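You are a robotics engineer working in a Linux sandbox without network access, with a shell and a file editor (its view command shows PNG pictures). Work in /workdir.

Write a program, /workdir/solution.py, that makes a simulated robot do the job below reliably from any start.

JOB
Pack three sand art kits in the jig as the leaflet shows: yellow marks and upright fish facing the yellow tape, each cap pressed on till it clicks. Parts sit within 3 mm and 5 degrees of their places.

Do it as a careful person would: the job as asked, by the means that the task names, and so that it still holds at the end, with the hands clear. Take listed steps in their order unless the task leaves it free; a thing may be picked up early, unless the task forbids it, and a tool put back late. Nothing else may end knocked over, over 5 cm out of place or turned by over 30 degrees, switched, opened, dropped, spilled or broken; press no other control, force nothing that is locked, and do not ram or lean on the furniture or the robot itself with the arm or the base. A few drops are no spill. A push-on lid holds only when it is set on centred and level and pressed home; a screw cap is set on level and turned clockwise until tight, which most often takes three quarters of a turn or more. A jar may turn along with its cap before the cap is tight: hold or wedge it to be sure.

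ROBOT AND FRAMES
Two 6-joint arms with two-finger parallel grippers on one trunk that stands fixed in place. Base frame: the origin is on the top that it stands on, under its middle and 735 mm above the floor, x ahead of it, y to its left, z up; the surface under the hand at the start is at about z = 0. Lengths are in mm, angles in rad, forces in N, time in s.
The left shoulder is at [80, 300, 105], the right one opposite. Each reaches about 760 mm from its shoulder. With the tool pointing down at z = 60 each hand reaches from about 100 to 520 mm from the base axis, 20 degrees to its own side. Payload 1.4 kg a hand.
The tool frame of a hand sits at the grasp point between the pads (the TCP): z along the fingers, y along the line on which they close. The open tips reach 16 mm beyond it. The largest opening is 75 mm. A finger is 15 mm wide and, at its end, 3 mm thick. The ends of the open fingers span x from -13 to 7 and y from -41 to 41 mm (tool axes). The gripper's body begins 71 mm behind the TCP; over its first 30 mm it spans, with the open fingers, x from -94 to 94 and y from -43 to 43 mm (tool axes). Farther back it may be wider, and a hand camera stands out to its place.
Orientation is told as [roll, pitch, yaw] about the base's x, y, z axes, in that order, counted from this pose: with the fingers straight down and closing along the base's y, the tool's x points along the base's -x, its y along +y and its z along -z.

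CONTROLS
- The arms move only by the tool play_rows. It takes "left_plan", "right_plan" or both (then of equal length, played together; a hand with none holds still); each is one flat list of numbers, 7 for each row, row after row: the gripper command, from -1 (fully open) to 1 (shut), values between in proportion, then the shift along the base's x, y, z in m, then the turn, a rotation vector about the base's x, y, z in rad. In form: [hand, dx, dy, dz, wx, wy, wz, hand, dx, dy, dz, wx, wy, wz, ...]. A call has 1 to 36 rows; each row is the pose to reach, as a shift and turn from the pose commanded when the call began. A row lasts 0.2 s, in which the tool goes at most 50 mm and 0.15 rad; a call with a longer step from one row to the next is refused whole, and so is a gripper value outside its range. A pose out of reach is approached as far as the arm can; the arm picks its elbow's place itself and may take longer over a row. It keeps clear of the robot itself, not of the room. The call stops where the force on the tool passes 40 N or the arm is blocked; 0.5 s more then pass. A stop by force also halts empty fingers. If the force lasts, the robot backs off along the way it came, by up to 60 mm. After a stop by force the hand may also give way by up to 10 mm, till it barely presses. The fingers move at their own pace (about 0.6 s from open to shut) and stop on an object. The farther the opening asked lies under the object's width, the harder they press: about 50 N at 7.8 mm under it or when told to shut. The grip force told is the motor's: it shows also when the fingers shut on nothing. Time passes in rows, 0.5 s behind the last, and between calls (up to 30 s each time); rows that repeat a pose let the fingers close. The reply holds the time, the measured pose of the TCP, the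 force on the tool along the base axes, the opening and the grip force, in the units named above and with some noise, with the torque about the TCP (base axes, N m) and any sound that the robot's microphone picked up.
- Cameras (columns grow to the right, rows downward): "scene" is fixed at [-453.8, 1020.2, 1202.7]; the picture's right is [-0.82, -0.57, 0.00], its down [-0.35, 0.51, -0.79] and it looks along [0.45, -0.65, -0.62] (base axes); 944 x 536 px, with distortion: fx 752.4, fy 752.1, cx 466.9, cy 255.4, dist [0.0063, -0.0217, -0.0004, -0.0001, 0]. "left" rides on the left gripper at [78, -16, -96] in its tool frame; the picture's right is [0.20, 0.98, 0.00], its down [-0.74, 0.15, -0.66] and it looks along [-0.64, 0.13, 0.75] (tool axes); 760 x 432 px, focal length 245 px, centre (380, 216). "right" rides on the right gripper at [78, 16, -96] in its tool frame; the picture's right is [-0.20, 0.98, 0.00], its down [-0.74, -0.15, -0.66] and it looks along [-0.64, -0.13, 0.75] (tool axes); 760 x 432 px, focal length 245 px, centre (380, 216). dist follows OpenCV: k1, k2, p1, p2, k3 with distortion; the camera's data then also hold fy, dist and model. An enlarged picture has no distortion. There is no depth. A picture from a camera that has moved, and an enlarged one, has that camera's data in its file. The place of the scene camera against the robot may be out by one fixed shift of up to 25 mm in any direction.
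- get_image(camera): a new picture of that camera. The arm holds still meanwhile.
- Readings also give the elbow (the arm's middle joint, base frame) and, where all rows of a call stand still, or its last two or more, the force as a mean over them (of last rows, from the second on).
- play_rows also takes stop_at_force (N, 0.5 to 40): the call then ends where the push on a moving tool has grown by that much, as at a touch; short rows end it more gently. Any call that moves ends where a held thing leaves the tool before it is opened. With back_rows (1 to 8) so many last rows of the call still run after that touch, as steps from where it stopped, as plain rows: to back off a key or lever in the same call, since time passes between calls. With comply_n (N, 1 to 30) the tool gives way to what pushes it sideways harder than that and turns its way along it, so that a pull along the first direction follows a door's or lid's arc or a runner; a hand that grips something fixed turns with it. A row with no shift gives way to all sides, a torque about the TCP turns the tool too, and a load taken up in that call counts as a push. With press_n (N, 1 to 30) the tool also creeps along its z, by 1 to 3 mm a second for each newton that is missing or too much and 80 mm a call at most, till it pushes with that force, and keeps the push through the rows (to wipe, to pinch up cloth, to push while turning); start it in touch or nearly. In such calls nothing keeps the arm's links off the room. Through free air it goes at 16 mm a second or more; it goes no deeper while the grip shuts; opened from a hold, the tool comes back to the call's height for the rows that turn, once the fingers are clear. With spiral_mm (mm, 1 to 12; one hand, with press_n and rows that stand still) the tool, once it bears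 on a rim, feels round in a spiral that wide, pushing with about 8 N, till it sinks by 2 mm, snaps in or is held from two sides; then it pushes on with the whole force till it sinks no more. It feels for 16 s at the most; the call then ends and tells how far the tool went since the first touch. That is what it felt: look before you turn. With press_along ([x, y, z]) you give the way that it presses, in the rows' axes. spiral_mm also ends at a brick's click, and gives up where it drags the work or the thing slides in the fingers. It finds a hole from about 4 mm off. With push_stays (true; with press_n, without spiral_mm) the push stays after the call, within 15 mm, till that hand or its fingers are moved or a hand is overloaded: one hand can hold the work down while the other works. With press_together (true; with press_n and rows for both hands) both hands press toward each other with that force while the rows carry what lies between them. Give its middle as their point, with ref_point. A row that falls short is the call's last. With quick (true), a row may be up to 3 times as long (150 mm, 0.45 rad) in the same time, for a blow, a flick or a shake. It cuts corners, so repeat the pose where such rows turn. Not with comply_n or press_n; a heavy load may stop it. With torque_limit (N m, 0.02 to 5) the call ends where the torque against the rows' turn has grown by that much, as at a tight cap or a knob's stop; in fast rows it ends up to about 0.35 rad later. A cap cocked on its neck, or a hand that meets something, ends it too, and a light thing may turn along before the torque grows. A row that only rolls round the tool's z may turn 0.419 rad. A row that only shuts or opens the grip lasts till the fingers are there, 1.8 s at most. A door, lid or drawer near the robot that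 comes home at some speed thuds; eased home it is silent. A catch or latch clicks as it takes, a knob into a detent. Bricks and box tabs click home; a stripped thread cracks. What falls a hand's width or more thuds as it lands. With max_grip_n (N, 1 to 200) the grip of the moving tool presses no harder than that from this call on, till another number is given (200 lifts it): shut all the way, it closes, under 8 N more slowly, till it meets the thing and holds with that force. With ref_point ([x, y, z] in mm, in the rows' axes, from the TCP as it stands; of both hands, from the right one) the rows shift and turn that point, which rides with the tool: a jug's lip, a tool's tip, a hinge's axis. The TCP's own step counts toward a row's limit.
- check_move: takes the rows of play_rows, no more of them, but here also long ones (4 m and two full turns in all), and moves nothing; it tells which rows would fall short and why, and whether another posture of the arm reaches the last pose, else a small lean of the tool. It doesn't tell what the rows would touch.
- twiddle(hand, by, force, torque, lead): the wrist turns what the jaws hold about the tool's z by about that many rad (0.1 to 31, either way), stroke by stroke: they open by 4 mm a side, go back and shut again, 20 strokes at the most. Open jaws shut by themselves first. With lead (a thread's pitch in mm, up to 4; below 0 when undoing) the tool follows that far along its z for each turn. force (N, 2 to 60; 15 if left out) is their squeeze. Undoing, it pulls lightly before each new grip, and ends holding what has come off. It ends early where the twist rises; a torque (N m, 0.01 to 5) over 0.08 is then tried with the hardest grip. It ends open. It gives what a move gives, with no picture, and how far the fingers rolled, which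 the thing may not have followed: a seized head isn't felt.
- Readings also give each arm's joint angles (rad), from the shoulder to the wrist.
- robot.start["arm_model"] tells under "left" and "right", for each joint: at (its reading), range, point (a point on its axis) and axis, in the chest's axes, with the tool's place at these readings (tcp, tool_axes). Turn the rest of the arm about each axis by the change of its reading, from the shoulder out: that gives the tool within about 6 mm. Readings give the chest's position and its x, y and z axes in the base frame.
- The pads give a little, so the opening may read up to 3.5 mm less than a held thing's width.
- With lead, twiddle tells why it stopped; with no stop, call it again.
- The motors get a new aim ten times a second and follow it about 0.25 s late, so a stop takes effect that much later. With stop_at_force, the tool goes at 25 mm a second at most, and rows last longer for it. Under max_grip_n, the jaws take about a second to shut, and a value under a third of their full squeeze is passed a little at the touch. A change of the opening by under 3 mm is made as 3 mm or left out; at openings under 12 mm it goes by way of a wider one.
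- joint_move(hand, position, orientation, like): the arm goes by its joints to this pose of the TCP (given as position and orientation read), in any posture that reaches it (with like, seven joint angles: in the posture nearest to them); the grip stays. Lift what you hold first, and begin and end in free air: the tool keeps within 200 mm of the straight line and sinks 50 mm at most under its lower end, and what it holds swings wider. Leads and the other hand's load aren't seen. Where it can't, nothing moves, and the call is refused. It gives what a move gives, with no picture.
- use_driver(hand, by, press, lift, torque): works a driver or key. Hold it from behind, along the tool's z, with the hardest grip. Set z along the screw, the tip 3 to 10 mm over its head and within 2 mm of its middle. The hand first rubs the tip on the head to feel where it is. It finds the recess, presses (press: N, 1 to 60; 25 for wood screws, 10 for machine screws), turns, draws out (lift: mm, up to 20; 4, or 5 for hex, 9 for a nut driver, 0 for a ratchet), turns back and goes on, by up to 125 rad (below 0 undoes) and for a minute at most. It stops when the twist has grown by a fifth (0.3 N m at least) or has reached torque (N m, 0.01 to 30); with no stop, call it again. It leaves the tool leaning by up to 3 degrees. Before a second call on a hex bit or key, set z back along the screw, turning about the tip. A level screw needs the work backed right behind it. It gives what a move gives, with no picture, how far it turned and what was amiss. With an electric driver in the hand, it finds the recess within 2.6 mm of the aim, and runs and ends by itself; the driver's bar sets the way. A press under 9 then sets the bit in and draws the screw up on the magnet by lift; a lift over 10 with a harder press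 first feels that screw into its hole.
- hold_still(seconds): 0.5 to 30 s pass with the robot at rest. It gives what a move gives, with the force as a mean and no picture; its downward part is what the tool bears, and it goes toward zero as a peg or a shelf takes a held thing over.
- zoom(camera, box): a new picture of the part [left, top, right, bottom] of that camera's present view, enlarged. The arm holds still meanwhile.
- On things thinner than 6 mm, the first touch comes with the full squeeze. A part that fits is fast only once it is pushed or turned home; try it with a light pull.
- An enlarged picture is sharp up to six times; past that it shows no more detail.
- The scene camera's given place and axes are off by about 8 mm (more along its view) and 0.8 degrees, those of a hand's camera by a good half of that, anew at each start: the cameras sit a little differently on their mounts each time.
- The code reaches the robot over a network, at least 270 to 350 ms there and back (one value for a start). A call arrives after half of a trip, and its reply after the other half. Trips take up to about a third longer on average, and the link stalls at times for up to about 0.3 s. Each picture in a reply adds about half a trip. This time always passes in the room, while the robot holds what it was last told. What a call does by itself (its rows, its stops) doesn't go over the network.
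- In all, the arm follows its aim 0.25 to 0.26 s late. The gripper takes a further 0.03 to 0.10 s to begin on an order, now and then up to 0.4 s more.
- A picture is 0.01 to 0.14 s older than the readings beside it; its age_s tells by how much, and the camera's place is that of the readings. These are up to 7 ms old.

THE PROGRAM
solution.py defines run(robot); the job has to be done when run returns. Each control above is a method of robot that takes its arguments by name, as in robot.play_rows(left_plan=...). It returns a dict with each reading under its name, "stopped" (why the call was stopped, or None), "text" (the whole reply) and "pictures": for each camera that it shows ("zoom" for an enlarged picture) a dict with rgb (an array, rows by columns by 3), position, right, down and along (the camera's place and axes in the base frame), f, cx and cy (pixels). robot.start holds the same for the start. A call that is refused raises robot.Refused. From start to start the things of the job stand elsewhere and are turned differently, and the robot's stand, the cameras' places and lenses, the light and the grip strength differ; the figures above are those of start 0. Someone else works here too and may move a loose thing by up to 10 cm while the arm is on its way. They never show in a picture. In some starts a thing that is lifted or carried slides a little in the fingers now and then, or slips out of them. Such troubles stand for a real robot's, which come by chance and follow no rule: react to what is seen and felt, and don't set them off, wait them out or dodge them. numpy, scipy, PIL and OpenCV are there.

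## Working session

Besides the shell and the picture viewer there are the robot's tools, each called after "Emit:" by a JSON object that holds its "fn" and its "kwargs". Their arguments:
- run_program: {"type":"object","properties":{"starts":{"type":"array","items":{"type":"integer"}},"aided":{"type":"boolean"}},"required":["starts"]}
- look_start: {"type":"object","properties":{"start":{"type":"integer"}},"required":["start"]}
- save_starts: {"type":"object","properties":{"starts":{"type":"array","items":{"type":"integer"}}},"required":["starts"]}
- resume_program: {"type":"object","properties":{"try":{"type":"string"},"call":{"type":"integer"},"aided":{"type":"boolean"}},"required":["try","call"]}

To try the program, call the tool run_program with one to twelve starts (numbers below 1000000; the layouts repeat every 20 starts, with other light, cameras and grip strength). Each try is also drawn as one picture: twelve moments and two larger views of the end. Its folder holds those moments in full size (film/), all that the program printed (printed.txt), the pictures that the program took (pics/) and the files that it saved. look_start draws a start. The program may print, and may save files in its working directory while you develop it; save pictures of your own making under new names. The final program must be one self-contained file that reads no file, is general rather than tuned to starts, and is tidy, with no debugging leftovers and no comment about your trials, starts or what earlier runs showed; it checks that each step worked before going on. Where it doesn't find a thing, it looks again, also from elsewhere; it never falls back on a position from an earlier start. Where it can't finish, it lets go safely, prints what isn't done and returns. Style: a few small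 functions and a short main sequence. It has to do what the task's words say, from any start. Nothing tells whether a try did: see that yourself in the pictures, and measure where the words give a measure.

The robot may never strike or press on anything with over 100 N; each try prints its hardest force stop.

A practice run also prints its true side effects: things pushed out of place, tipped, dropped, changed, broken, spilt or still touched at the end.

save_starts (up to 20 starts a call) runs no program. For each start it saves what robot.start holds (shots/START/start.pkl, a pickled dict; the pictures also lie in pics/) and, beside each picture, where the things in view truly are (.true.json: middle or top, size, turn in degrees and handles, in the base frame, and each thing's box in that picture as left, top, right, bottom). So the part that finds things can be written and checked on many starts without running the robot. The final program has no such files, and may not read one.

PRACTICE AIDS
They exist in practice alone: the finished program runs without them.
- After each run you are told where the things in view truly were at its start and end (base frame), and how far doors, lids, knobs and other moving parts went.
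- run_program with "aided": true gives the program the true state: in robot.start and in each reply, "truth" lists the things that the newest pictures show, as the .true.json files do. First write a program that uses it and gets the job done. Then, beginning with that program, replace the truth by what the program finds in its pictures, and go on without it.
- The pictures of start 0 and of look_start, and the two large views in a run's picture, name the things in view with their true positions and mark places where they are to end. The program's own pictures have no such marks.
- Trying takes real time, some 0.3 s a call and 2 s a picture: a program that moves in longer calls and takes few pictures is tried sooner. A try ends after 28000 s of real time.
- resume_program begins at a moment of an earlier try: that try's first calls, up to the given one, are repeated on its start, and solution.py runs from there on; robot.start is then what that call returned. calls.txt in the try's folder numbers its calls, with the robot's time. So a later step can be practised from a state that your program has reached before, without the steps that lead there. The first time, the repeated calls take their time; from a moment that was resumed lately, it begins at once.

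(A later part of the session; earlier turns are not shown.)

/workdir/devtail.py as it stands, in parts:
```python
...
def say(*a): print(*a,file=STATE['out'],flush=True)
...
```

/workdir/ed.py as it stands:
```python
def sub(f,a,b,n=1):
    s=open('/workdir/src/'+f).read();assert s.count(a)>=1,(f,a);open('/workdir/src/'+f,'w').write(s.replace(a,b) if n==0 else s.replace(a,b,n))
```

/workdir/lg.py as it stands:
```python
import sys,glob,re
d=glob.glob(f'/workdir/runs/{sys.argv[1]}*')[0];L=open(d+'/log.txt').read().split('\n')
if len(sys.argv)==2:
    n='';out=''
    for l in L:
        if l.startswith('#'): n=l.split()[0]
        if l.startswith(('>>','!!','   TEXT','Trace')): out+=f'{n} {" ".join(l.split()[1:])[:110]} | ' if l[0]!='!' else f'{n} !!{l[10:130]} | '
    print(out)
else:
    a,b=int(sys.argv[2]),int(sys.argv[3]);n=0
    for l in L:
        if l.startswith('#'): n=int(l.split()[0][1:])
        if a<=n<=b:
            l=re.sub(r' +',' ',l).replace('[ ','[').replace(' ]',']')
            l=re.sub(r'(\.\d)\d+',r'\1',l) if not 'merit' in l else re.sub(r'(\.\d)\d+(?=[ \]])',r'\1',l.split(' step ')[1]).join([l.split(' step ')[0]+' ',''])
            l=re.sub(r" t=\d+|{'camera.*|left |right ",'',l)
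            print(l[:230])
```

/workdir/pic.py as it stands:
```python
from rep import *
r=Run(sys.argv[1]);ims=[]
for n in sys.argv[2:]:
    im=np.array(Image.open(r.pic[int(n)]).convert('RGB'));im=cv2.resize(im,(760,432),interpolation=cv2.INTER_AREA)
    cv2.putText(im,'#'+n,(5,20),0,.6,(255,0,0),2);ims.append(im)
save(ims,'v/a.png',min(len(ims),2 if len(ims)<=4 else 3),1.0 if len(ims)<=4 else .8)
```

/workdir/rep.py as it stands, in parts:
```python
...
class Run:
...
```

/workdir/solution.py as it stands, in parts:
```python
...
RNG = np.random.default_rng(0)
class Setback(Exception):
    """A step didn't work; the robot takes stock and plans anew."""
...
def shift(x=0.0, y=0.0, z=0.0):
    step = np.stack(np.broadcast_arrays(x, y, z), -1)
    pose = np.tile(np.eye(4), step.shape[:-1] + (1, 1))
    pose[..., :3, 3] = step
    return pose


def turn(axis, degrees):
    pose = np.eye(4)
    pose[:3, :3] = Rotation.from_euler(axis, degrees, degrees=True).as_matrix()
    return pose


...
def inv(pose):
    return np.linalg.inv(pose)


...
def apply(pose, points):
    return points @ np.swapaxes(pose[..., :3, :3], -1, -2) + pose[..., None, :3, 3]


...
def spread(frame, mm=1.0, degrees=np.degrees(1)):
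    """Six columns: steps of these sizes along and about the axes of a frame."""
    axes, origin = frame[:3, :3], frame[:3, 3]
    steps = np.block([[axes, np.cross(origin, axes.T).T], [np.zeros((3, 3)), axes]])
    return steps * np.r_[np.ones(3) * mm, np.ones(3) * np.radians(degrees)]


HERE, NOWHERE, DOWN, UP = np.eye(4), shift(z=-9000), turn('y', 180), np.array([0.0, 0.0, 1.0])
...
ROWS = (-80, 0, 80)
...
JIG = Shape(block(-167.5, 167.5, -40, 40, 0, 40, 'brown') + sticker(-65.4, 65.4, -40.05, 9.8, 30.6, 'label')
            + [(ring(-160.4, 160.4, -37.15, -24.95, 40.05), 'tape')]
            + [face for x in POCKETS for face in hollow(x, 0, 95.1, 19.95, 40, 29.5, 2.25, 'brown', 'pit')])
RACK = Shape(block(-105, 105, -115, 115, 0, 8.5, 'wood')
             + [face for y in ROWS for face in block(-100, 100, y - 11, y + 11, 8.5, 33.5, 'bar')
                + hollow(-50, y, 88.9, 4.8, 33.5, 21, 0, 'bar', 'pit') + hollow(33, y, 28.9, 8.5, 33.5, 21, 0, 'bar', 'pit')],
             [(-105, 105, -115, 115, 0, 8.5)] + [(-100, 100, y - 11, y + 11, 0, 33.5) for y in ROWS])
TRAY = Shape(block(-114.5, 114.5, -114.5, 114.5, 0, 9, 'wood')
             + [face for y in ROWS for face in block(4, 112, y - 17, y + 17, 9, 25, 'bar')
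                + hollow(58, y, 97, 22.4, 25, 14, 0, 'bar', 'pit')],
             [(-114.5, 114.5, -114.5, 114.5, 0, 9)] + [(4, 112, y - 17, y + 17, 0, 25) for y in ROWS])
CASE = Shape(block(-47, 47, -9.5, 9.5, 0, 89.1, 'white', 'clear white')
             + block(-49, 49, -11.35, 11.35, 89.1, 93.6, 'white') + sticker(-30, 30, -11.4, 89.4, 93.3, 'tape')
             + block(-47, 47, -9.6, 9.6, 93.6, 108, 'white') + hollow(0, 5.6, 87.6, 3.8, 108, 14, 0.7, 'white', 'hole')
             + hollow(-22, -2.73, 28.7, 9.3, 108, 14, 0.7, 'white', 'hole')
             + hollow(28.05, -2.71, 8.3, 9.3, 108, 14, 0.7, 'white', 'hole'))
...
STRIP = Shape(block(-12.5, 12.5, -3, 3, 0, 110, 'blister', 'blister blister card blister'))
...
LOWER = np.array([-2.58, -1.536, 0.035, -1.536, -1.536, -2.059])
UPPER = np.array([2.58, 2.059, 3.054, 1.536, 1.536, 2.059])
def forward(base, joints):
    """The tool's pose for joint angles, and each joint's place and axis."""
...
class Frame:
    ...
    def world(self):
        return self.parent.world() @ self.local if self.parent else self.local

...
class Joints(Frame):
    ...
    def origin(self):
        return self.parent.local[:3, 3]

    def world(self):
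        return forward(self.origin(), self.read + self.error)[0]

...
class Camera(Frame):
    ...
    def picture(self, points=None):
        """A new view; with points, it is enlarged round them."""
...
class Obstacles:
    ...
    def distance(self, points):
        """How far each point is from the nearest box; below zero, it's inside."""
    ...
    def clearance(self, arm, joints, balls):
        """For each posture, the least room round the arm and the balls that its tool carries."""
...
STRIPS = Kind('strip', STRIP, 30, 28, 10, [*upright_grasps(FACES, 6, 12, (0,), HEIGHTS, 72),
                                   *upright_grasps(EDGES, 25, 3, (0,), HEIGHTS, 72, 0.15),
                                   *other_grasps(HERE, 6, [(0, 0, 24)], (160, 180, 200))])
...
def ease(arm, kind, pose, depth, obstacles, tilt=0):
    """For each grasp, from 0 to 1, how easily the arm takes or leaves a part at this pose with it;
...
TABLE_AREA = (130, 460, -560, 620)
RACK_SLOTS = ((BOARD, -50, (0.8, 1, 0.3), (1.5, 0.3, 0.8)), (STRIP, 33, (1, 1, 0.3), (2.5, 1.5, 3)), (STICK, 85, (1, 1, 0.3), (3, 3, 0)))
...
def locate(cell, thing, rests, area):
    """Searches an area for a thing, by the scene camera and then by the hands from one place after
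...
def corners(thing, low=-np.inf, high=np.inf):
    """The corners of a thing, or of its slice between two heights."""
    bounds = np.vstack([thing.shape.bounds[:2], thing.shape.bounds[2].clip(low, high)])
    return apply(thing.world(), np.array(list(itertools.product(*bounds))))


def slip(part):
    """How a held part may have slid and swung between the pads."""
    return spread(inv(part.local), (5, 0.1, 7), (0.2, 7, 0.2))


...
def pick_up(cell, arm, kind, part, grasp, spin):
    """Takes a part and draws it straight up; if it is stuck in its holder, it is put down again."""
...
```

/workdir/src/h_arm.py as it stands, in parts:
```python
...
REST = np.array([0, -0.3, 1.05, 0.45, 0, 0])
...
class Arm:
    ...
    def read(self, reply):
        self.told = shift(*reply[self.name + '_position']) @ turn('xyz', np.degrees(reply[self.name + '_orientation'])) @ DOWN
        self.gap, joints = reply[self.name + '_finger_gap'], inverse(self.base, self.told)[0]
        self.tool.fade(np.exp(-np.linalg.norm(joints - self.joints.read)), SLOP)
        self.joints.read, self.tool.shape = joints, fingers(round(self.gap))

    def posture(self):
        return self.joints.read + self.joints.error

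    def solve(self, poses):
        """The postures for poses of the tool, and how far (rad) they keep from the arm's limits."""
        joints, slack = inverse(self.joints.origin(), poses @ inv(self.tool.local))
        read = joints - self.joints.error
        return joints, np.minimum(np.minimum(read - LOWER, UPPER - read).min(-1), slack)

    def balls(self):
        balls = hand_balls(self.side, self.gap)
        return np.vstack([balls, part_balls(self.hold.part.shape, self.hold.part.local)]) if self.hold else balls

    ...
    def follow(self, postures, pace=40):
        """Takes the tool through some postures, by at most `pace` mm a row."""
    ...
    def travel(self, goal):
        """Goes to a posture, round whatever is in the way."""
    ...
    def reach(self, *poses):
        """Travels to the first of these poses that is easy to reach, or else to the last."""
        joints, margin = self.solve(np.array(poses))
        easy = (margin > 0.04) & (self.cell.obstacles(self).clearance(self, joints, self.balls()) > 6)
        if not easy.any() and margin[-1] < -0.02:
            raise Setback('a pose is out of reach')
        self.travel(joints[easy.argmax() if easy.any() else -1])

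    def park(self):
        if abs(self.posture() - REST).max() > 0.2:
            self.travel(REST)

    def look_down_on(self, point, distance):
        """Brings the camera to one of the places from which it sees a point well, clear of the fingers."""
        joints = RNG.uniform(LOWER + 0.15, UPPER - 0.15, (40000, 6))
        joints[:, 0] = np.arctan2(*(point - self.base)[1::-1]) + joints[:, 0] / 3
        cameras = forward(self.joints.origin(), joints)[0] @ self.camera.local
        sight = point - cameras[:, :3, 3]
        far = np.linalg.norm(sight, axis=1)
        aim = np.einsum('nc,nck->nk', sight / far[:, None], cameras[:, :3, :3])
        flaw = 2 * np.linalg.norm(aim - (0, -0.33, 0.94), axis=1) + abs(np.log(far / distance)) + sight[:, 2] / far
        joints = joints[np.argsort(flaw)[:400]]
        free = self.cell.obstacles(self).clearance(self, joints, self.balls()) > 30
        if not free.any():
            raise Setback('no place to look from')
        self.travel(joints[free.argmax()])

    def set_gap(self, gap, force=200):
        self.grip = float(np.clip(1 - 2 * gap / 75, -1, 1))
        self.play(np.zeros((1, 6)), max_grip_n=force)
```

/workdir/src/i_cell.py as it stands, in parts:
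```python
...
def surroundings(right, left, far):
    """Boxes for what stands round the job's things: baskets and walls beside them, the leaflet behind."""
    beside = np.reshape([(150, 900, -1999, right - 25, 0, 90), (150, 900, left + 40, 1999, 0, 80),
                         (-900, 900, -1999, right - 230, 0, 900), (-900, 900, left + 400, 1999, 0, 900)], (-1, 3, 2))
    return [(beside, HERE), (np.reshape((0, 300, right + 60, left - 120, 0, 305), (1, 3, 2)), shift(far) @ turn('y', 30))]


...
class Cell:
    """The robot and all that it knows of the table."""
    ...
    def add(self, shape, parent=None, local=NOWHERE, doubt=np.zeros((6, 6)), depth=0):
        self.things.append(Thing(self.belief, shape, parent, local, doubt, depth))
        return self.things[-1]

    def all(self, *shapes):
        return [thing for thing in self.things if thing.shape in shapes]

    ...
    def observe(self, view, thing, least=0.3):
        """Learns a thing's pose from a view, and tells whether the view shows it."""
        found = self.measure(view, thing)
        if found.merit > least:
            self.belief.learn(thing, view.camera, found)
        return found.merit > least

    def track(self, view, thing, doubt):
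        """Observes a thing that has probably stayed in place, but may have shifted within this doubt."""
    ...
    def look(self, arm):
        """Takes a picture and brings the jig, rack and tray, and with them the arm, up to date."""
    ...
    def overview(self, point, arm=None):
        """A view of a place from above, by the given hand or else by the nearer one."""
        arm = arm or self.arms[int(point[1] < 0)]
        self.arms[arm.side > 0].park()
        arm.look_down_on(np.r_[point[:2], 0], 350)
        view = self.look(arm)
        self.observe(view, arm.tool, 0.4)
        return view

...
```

View /workdir/v/a.png

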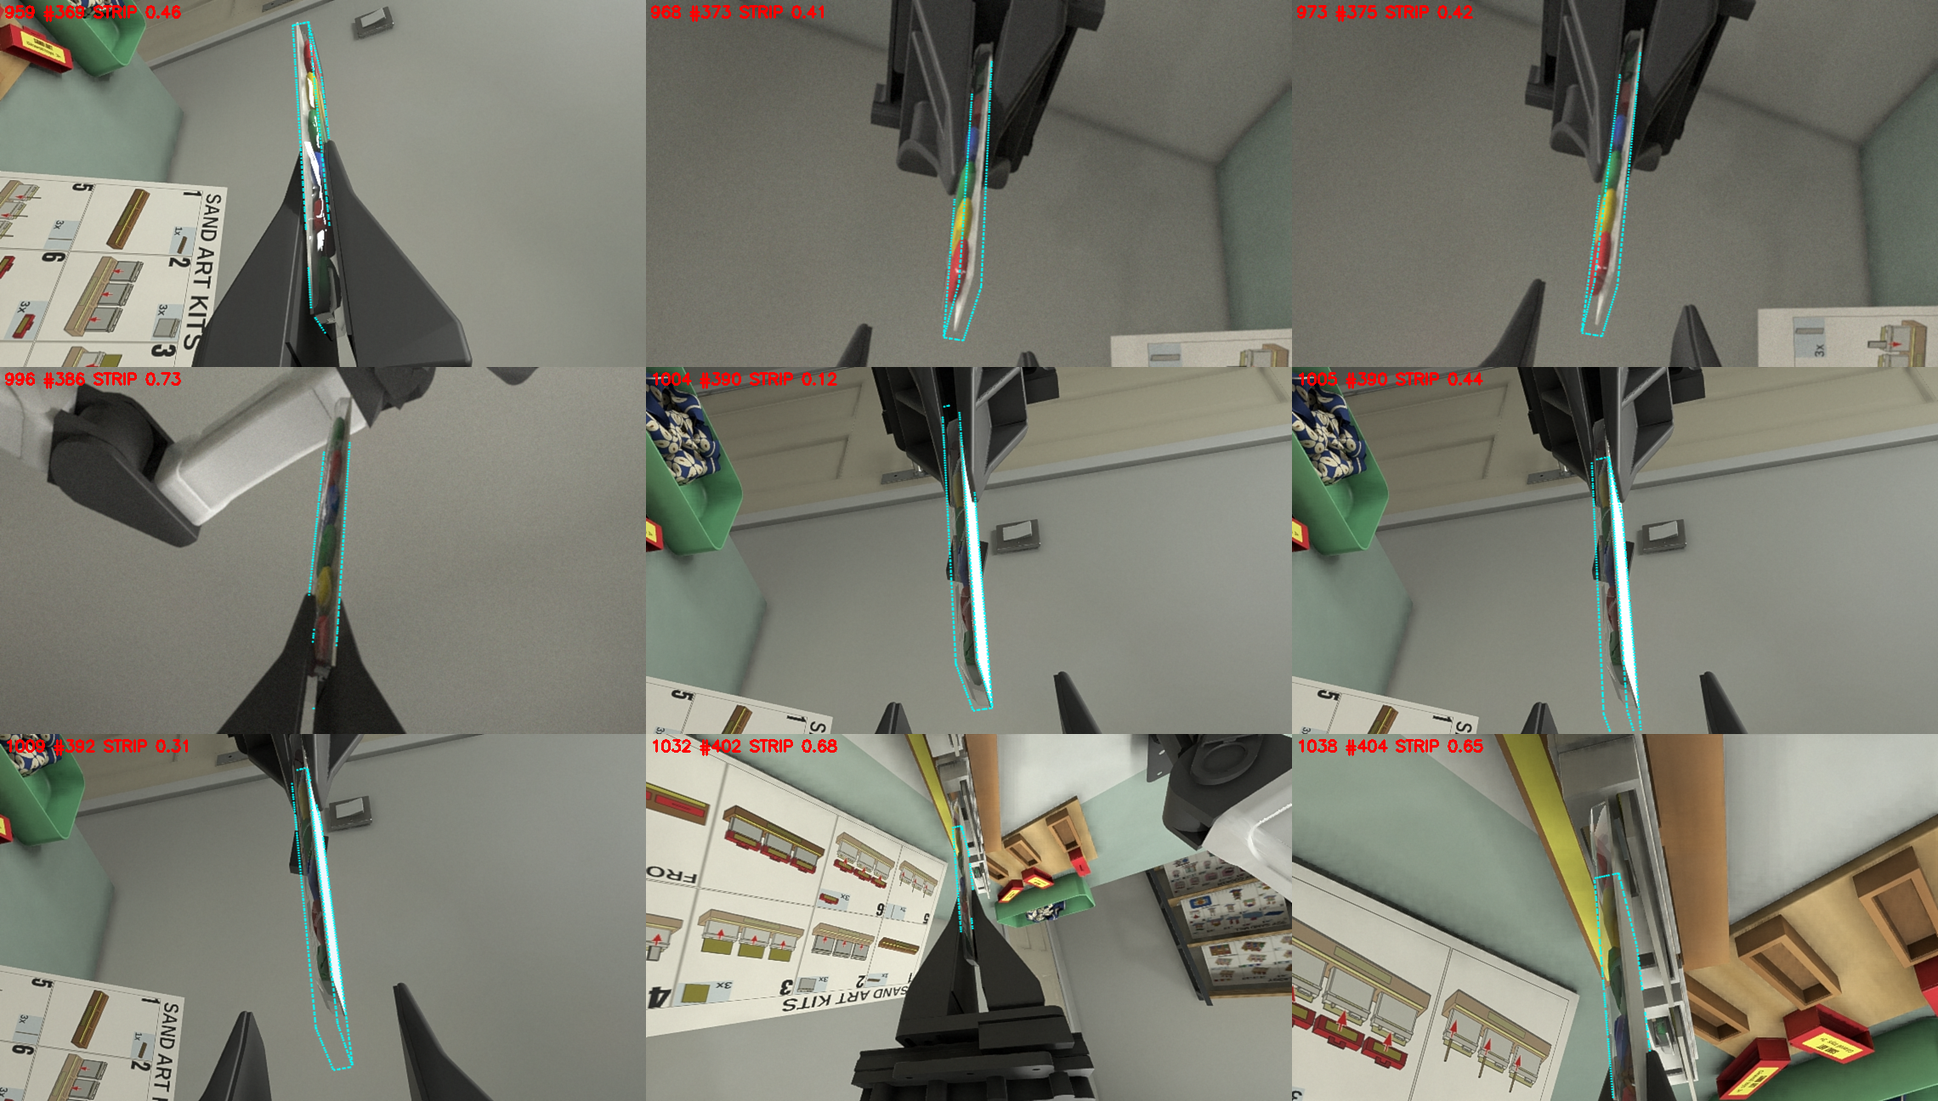

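```bash
cd /workdir && python - <<'E'
from ed import sub
s=open('src/h_arm.py').read()
a=s.index("    def look_down_on");b=s.index("    def set_gap")
s=s[:a]+'''    def aim_at(self, point, distance, sides):
        """Brings the camera to where it sees a point well, clear of the fingers and at best from one of these sides."""
        joints = RNG.uniform(LOWER + 0.15, UPPER - 0.15, (60000, 6))
        joints[:, 0] = np.arctan2(*(point - self.base)[1::-1]) + joints[:, 0] / 2
        cameras = forward(self.joints.origin(), joints)[0] @ self.camera.local
        far = np.linalg.norm(cameras[:, :3, 3] - point, axis=1)
        away = (cameras[:, :3, 3] - point) / far[:, None]
        off = np.linalg.norm(np.einsum('nc,nck->nk', -away, cameras[:, :3, :3]) - (0, -0.3, 0.95), axis=1)
        flaw = 5 * off ** 2 + abs(np.log(far / distance)) - 2 * (away @ np.transpose(sides)).max(1)
        best = np.argsort(flaw)[:min(3000, (off < 0.45).sum())]
        obstacles = self.cell.obstacles(self)
        rays = point + away[best, None] * (far[best, None] * np.linspace(0.25, 0.9, 14))[..., None]
        flaw = flaw[best] + (obstacles.distance(rays).min(1) < 10)
        flaw[obstacles.clearance(self, joints[best], self.balls()) < 30] = np.inf
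        if flaw.min() == np.inf:
            raise Setback('no place to look from')
        self.travel(joints[best[flaw.argmin()]])

'''+s[b:]
open('src/h_arm.py','w').write(s)
sub('i_cell.py',"arm.look_down_on(np.r_[point[:2], 0], 350)","arm.aim_at(np.r_[point[:2], 0], 350, [UP])")
E
cat > exp5.py <<'E'
def _run(robot):
    cell = Cell(robot)
    jig, rack, tray = [cell.add(shape) for shape in (JIG, RACK, TRAY)]
    for y in ROWS:
        cell.add(CASE, tray, shift(58, y, 11), spread(HERE, (0.8, 0.8, 0.3), (0.5, 0.3, 0.8)), 14)
        for shape, x, mm, degrees in RACK_SLOTS:
            cell.add(shape, rack, shift(x, y, 12), spread(HERE, mm, degrees), 21.5)
    for arm in cell.arms:
        arm.follow(np.linspace(arm.posture() - (0, 0.35, 0, 0, 0, 0), REST, 20))
    for thing in (jig, rack, tray):
        locate(cell, thing, [HERE], TABLE_AREA)
    marks = np.concatenate([apply(thing.world(), thing.shape.marks) for thing in (rack, tray)])
    cell.keep_out = surroundings(marks[:, 1].min(), marks[:, 1].max(), apply(rack.world(), RACK.marks)[:, 0].max())
    L,R=cell.arms
    cell.overview(rack.world()[:2,3],R);cell.overview(jig.world()[:2,3],R);cell.overview(jig.world()[:2,3],L);L.park()
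    part=cell.all(STRIP)[0];kind=STRIPS
    sc,sp=ease(R,kind,part.world(),part.depth,cell.obstacles(but=part))
    g=int(np.argmax(sc*kind.sees_foot-kind.cost))
    pick_up(cell,R,kind,part,g,HERE)
    for yaw in (-30,150,20,-160):
        T=shift(260,-40,120)@turn('z',yaw)@inv(part.local)
        if R.solve(T)[1]<0.05: say('skip',yaw);continue
        L.park();R.reach(T)
        y=part.world()[:3,1];p=apply(part.world(),np.array([[0,0,40.]]))[0]
        for el in (0.15,0.6):
            L.aim_at(p,220,[s*y*np.cos(el)+UP*np.sin(el) for s in(-1,1)])
            v=cell.look(L);cell.observe(v,R.tool)
            v=L.camera.picture(corners(part));cell.track(v,part,slip(part))
E
cat src/[a-z]_*.py devtail.py exp5.py > solution.py
```

```text
(no output)
```

Emit:
{"fn": "run_program", "kwargs": {"starts": [0,30], "aided": true}}

```text
start 0: the program ran to its end; ended at 184 s after 62 calls; force stops 0; side effects: kit strip0 is still touched; picture: runs/014_start0/film.png
truly, at the start (base frame, mm): packing jig middle [253.0, -101.0, 20.0], turned 89.0 degrees; clear kit case middle [215.0, 137.0, 65.0], turned -90.0 degrees; fish picture board middle [214.0, -375.0, 71.0], turned -90.0 degrees; carded sand strip middle [215.0, -458.0, 67.0], turned -90.0 degrees; long peeling stick middle [213.0, -509.0, 68.0], turned -90.0 degrees; clear kit case middle [295.0, 137.0, 65.0], turned -90.0 degrees; fish picture board middle [294.0, -375.0, 71.0], turned -90.0 degrees; carded sand strip middle [295.0, -458.0, 67.0], turned -90.0 degrees; long peeling stick middle [294.0, -512.0, 68.0], turned -90.0 degrees; clear kit case middle [375.0, 137.0, 65.0], turned -90.0 degrees; fish picture board middle [377.0, -375.0, 71.0], turned -90.0 degrees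; carded sand strip middle [375.0, -458.0, 67.0], turned -90.0 degrees; long peeling stick middle [376.0, -508.0, 68.0], turned -90.0 degrees; red header cap middle [215.0, 255.0, 33.0], turned -90.0 degrees; red header cap middle [302.0, 293.0, 21.0], turned 113.0 degrees; red header cap middle [360.0, 296.0, 21.0], turned -93.0 degrees
truly, at the end (base frame, mm): packing jig middle [253.0, -101.0, 20.0], turned 89.0 degrees; clear kit case middle [215.0, 137.0, 65.0], turned -90.0 degrees; fish picture board middle [214.0, -375.0, 71.0], turned -90.0 degrees; carded sand strip middle [214.0, -458.0, 122.0], turned -92.0 degrees; long peeling stick middle [213.0, -509.0, 68.0], turned -90.0 degrees; clear kit case middle [295.0, 137.0, 65.0], turned -90.0 degrees; fish picture board middle [294.0, -375.0, 71.0], turned -90.0 degrees; carded sand strip middle [295.0, -458.0, 67.0], turned -90.0 degrees; long peeling stick middle [294.0, -512.0, 68.0], turned -90.0 degrees; clear kit case middle [375.0, 137.0, 65.0], turned -90.0 degrees; fish picture board middle [377.0, -375.0, 71.0], turned -90.0 degrees; carded sand strip middle [375.0, -458.0, 67.0], turned -90.0 degrees; long peeling stick middle [376.0, -508.0, 68.0], turned -90.0 degrees; red header cap middle [215.0, 255.0, 33.0], turned -90.0 degrees; red header cap middle [302.0, 293.0, 21.0], turned 113.0 degrees; red header cap middle [360.0, 296.0, 21.0], turned -93.0 degrees
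cpu 27 calls 62

start 30: the program ran to its end; ended at 161 s after 57 calls; force stops 0; side effects: kit strip0 is still touched; picture: runs/014_start30/film.png
truly, at the start (base frame, mm): packing jig middle [275.0, -120.0, 20.0], turned -90.0 degrees; clear kit case middle [215.0, 137.0, 65.0], turned -90.0 degrees; fish picture board middle [214.0, -375.0, 71.0], turned -90.0 degrees; carded sand strip middle [215.0, -458.0, 67.0], turned -90.0 degrees; long peeling stick middle [213.0, -509.0, 68.0], turned -90.0 degrees; clear kit case middle [295.0, 137.0, 65.0], turned -90.0 degrees; fish picture board middle [294.0, -375.0, 71.0], turned -90.0 degrees; carded sand strip middle [295.0, -458.0, 67.0], turned -90.0 degrees; long peeling stick middle [294.0, -512.0, 68.0], turned -90.0 degrees; clear kit case middle [375.0, 137.0, 65.0], turned -90.0 degrees; fish picture board middle [377.0, -375.0, 71.0], turned -90.0 degrees; carded sand strip middle [375.0, -458.0, 67.0], turned -90.0 degrees; long peeling stick middle [376.0, -508.0, 68.0], turned -90.0 degrees; red header cap middle [215.0, 255.0, 33.0], turned -90.0 degrees; red header cap middle [295.0, 255.0, 33.0], turned -90.0 degrees; red header cap middle [375.0, 255.0, 33.0], turned -90.0 degrees
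truly, at the end (base frame, mm): packing jig middle [275.0, -120.0, 20.0], turned -90.0 degrees; clear kit case middle [215.0, 137.0, 65.0], turned -90.0 degrees; fish picture board middle [214.0, -375.0, 71.0], turned -90.0 degrees; carded sand strip middle [214.0, -458.0, 122.0], turned -92.0 degrees; long peeling stick middle [213.0, -509.0, 68.0], turned -90.0 degrees; clear kit case middle [295.0, 137.0, 65.0], turned -90.0 degrees; fish picture board middle [294.0, -375.0, 71.0], turned -90.0 degrees; carded sand strip middle [295.0, -458.0, 67.0], turned -90.0 degrees; long peeling stick middle [294.0, -512.0, 68.0], turned -90.0 degrees; clear kit case middle [375.0, 137.0, 65.0], turned -90.0 degrees; fish picture board middle [377.0, -375.0, 71.0], turned -90.0 degrees; carded sand strip middle [375.0, -458.0, 67.0], turned -90.0 degrees; long peeling stick middle [376.0, -508.0, 68.0], turned -90.0 degrees; red header cap middle [215.0, 255.0, 33.0], turned -90.0 degrees; red header cap middle [295.0, 255.0, 33.0], turned -90.0 degrees; red header cap middle [375.0, 255.0, 33.0], turned -90.0 degrees
cpu 25 calls 57
```

```bash
cd /workdir && sed -i "s/T=shift(260,-40,120)@turn('z',yaw)@inv(part.local)/T=entry(R,shift(270,-150,70)@turn('z',yaw),0,-17,10)@inv(part.local)/; s/for yaw in (-30,150,20,-160):/for yaw in (0,-150,-90,170,40):/" exp5.py && cat src/[a-z]_*.py devtail.py exp5.py > solution.py; grep skip runs/014_start0/log.txt; python lg.py 014_start0 | cut -c1-900
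```

```text
skip -30
skip 150
skip 20
skip -160
#2 locate JIG[ 0. 0. -9000.] | #6 locate RACK[ 0. 0. -9000.] | #28 locate TRAY[ 0. 0. -9000.] | #45 take right strip STRIP[ 217. -459. 12.] 32 | #60 lifted right RACK[ 296. -426. 0.] | 
```

Emit:
{"fn": "run_program", "kwargs": {"starts": [30], "aided": true}}

```text
start 30: the program ran to its end; ended at 92 s after 25 calls; force stops 0; side effects: none; picture: runs/015_start30/film.png
truly, at the start (base frame, mm): packing jig middle [275.0, -120.0, 20.0], turned -90.0 degrees; clear kit case middle [215.0, 137.0, 65.0], turned -90.0 degrees; fish picture board middle [214.0, -375.0, 71.0], turned -90.0 degrees; carded sand strip middle [215.0, -458.0, 67.0], turned -90.0 degrees; long peeling stick middle [213.0, -509.0, 68.0], turned -90.0 degrees; clear kit case middle [295.0, 137.0, 65.0], turned -90.0 degrees; fish picture board middle [294.0, -375.0, 71.0], turned -90.0 degrees; carded sand strip middle [295.0, -458.0, 67.0], turned -90.0 degrees; long peeling stick middle [294.0, -512.0, 68.0], turned -90.0 degrees; clear kit case middle [375.0, 137.0, 65.0], turned -90.0 degrees; fish picture board middle [377.0, -375.0, 71.0], turned -90.0 degrees; carded sand strip middle [375.0, -458.0, 67.0], turned -90.0 degrees; long peeling stick middle [376.0, -508.0, 68.0], turned -90.0 degrees; red header cap middle [215.0, 255.0, 33.0], turned -90.0 degrees; red header cap middle [295.0, 255.0, 33.0], turned -90.0 degrees; red header cap middle [375.0, 255.0, 33.0], turned -90.0 degrees
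truly, at the end (base frame, mm): packing jig middle [275.0, -120.0, 20.0], turned -90.0 degrees; clear kit case middle [215.0, 137.0, 65.0], turned -90.0 degrees; fish picture board middle [214.0, -375.0, 71.0], turned -90.0 degrees; carded sand strip middle [215.0, -458.0, 67.0], turned -90.0 degrees; long peeling stick middle [213.0, -509.0, 68.0], turned -90.0 degrees; clear kit case middle [295.0, 137.0, 65.0], turned -90.0 degrees; fish picture board middle [294.0, -375.0, 71.0], turned -90.0 degrees; carded sand strip middle [295.0, -458.0, 67.0], turned -90.0 degrees; long peeling stick middle [294.0, -512.0, 68.0], turned -90.0 degrees; clear kit case middle [375.0, 137.0, 65.0], turned -90.0 degrees; fish picture board middle [377.0, -375.0, 71.0], turned -90.0 degrees; carded sand strip middle [375.0, -458.0, 67.0], turned -90.0 degrees; long peeling stick middle [376.0, -508.0, 68.0], turned -90.0 degrees; red header cap middle [215.0, 255.0, 33.0], turned -90.0 degrees; red header cap middle [295.0, 255.0, 33.0], turned -90.0 degrees; red header cap middle [375.0, 255.0, 33.0], turned -90.0 degrees
<run_path>.Setback: no place to look from
cpu 24 calls 25 ['#25 no place to look from']
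```

```bash
cd /workdir && python lg.py 015_start30 0 30 | cut -c1-150 | grep -v "fit\[" ; python lg.py 014_start0 5 30 | grep find | cut -c1-150; python pic.py 015_start30 6 8 10 12 14 16
```

```text
#1 rows=17 d=[-32.6 3.4 514.6] p=[368.1 299.4 619.7] f=[0.8 -0.8 2.7] gap=75.0 
#2 rows=20 d=[206.5 239.3 497.4] p=[366.7 -301.2 619.6] f=[-0.1 -0.7 1.] gap=75.0 
>> locate JIG[0. 0. -9000.] 
#3 zoom 
 find scene JIG True [(0.6, 12), (0.6, 6), (0.6, 7), (0.5, 13)] [280.3 -208.2 0.] -88.9 [0. 0. 1.]
#4 rows=23 d=[-89.2 120.3 -424.7] p=[276.2 -180.2 199.4] f=[1.3 1.6 0.4] gap=75.0 
#5 get_image 
 find JIG True [(0.7, 20), (0.7, 24), (0.6, 22), (0.5, 21)] [262.2 -130.9 0.] -89.6 [0. 0. 1.]
>> locate RACK[0. 0. -9000.] 
#6 zoom 
 find scene RACK False [(0.3, 33), (0.3, 31), (0.3, 32), (0.1, 34)] [0. 0. -9000.] 0.0 [0. 0. 1.]
#7 rows=12 d=[103.9 -15.9 154.6] p=[378.5 -195. 350.7] f=[1.1 1.4 2.1] gap=75.0 
#8 rows=12 d=[-21.9 -103.2 288.3] p=[361.2 -299.3 636.4] f=[-1. 0.4 -2.9] gap=75.0 
#9 rows=22 d=[-113.3 64.9 -422.2] p=[252.2 365.9 201.9] f=[0.5 0.9 1.] gap=75.0 
#10 get_image 
 find RACK False [(0.1, 52), (0.1, 56), (0.1, 51), (0.1, 50)] [0. 0. -9000.] 0.0 [0. 0. 1.]
#11 rows=21 d=[112.8 -65.9 421.5] p=[366.3 300.1 620.4] f=[-1.1 1.4 -3.3] gap=75.0 
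#12 rows=13 d=[52.5 104.3 -255.0] p=[410.4 -196.3 389.8] f=[0.7 0. 1.9] gap=75.0 
#13 rows=12 d=[-55.9 46.5 -125.8] p=[355.8 -149.5 263.] f=[2.5 -0.8 1.3] gap=75.0 
#14 get_image 
 find RACK False [(0.2, 70), (0.2, 75), (0.2, 71), (0.1, 69)] [0. 0. -9000.] 0.0 [0. 0. 1.]
#15 rows=15 d=[-19.9 -161.6 -26.9] p=[334.6 -309.4 231.9] f=[0.5 -0.7 0.3] gap=75.0 
#16 get_image 
 find RACK True [(0.4, 82), (0.2, 84), (0.1, 90), (0.1, 85)] [283.1 -440.1 0.] -89.4 [0. 0. 1.]
#17 rows=9 d=[-30.1 68.2 -9.1] p=[305.9 -241.6 225.8] f=[-0.4 -0.3 -0.1] gap=75.0 
#18 get_image 
 find RACK True [(0.5, 97), (0.5, 98), (0.2, 103), (0.1, 104)] [285.8 -438.4 0.] -89.7 [0. 0. 1.]
>> locate TRAY[0. 0. -9000.] 
#19 zoom 
 find scene TRAY False [(0.2, 116), (0.2, 113), (0.2, 109), (0.1, 115)] [0. 0. -9000.] 0.0 [0. 0. 1.]
#20 rows=19 d=[55.8 -56.8 413.2] p=[361.9 -297.1 635.5] f=[-0.6 -1.6 -3.1] gap=75.0 
#21 rows=22 d=[-108.1 53.8 -374.8] p=[257.3 353.5 248.9] f=[-0.3 1.1 1.9] gap=75.0 
#22 get_image 
 find TRAY False [(0.2, 125), (0.1, 127), (0.1, 124), (0.1, 133)] [0. 0. -9000.] 0.0 [0. 0. 1.]
#23 rows=22 d=[107.7 -53.5 374.5] p=[365.4 299.6 620.8] f=[-1. 1. -3.1] gap=75.0 
#24 rows=17 d=[-82.4 96.9 -412.7] p=[278.6 -200.9 226.] f=[2. 0.3 2.] gap=75.0 
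#25 get_image 
 find TRAY False [(0.1, 150), (0.1, 149), (0.1, 146), (0.0, 142)] [0. 0. -9000.] 0.0 [0. 0. 1.]
!! SETBACK no place to look from
Traceback (most recent call last):
 File "solution.py", line 1404, in run
 try: _run(Rec(robot))
 ~~~~^^^^^^^^^^^^
 File "solution.py", line 1421, in _run
 locate(cell, thing, [HERE], TABLE_AREA)
 ~~~~~~^^^^^^^^^^^^^^^^^^^^^^^^^^^^^^^^^
 File "solution.py", line 1391, in g
 say('>>',name,*[getattr(x,'name',None) or (nm(x.shape)+str(x.world()[:3,3].round()) if isinstance(x,Thing) else x if isinstance(x,(int,np.integer)) e
 ~^^^^^^^^
 File "solution.py", line 1070, in locate
 view = cell.overview(((x0 + x1) / 2, y0 + (y1 - y0) * ((attempt * 0.6 + 0.1) % 1)))
 File "solution.py", line 1019, in overview
 arm.aim_at(np.r_[point[:2], 0], 350, [UP])
 ~~~~~~~~~~^^^^^^^^^^^^^^^^^^^^^^^^^^^^^^^^
 File "solution.py", line 923, in aim_at
 raise Setback('no place to look from')
<run_path>.Setback: no place to look from
END JIG [264.3 -129.3 20.0] -89.6 False
END RACK [286.1 -436.9 16.7] -89.8 False
END TRAY [0. 0. -8987.5] 0.0 False
END CASE [58. -80.0 -8935.] 0.0 False
END BOARD [205.9 -387.2 70.5] -89.8 False
END STRIP [206.2 -470.2 67.] -89.8 False
END STICK [206.4 -522.2 68.] -89.8 False
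END CASE [58. -0.0 -8935.] 0.0 False
END BOARD [285.9 -386.9 70.5] -89.8 False
END STRIP [286.2 -469.9 67.] -89.8 False
END STICK [286.4 -521.9 68.] -89.8 False
END CASE [58. 79.9 -8935.] 0.0 False
END BOARD [365.9 -386.6 70.5] -89.8 False
END STRIP [366.2 -469.6 67.] -89.8 False
END STICK [366.4 -521.6 68.] -89.8 False
ARM [0. 0. 0. 0. 0. 0.] [0. 0. 0.] [82.4 -13.9 -99.2]
ARM [-0.1 -0.0 0.9 2.7 0.6 -1.2] [2.6 -10.9 1.0] [80.1 17.6 -94.2]

 find JIG True [(0.7, 22), (0.4, 27), (0.4, 23), (0.3, 29)] [258.7 -109.7 0.] 88.9 [0. 0. 1.]
 find scene RACK False [(0.3, 37), (0.2, 36), (0.2, 40), (0.1, 34)] [0. 0. -9000.] 0.0 [0. 0. 1.]
 find RACK False [(0.1, 57), (0.1, 52), (0.0, 56), (0.0, 54)] [0. 0. -9000.] 0.0 [0. 0. 1.]
 find RACK False [(0.1, 70), (0.1, 72), (0.1, 69), (0.1, 77)] [0. 0. -9000.] 0.0 [0. 0. 1.]
 find RACK True [(0.5, 84), (0.3, 82), (0.3, 89), (0.1, 88)] [294.7 -437.1 0.] -90.3 [0. 0. 1.]
 find RACK False [(0.4, 100), (0.3, 101), (0.1, 103), (0.1, 108)] [295.3 -432.1 0.] -90.5 [0. 0. 1.]
 find RACK True [(0.5, 121), (0.5, 126), (0.2, 122), (0.2, 123)] [297.9 -427.9 0.] -89.9 [0. 0. 1.]
 find RACK True [(0.5, 144), (0.5, 140), (0.3, 143), (0.3, 141)] [296.5 -428.8 0.] -90.0 [0. 0. 1.]
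 find scene TRAY True [(0.6, 156), (0.6, 153), (0.3, 154), (0.3, 151)] [296.7 191.9 0.] -90.4 [0. 0. 1.]Traceback (most recent call last):
  File "/workdir/pic.py", line 4, in <module>
    im=np.array(Image.open(r.pic[int(n)]).convert('RGB'));im=cv2.resize(im,(760,432),interpolation=cv2.INTER_AREA)
                           ~~~~~^^^^^^^^
KeyError: 8
```

```bash
cd /workdir && python rep.py 015_start30 12 33 116 82 97 125; python - <<'E'
from rep import *
r=Run('015_start30')
for k in (12,33,116,82,97,125): print(k,r.log[k][-1][:3])
E
```

```text
12 (np.float32(0.6254124), 300, np.float64(0.9847715736040609))
33 (np.float32(0.4158823), 300, np.float64(0.62))
116 (np.float32(0.29834032), 300, np.float64(0.6231155778894473))
82 (np.float32(0.58412486), 300, np.float64(0.685))
97 (np.float32(0.5740338), 300, np.float64(0.875))
125 (np.float32(0.2943994), 300, np.float64(0.6030150753768844))
```

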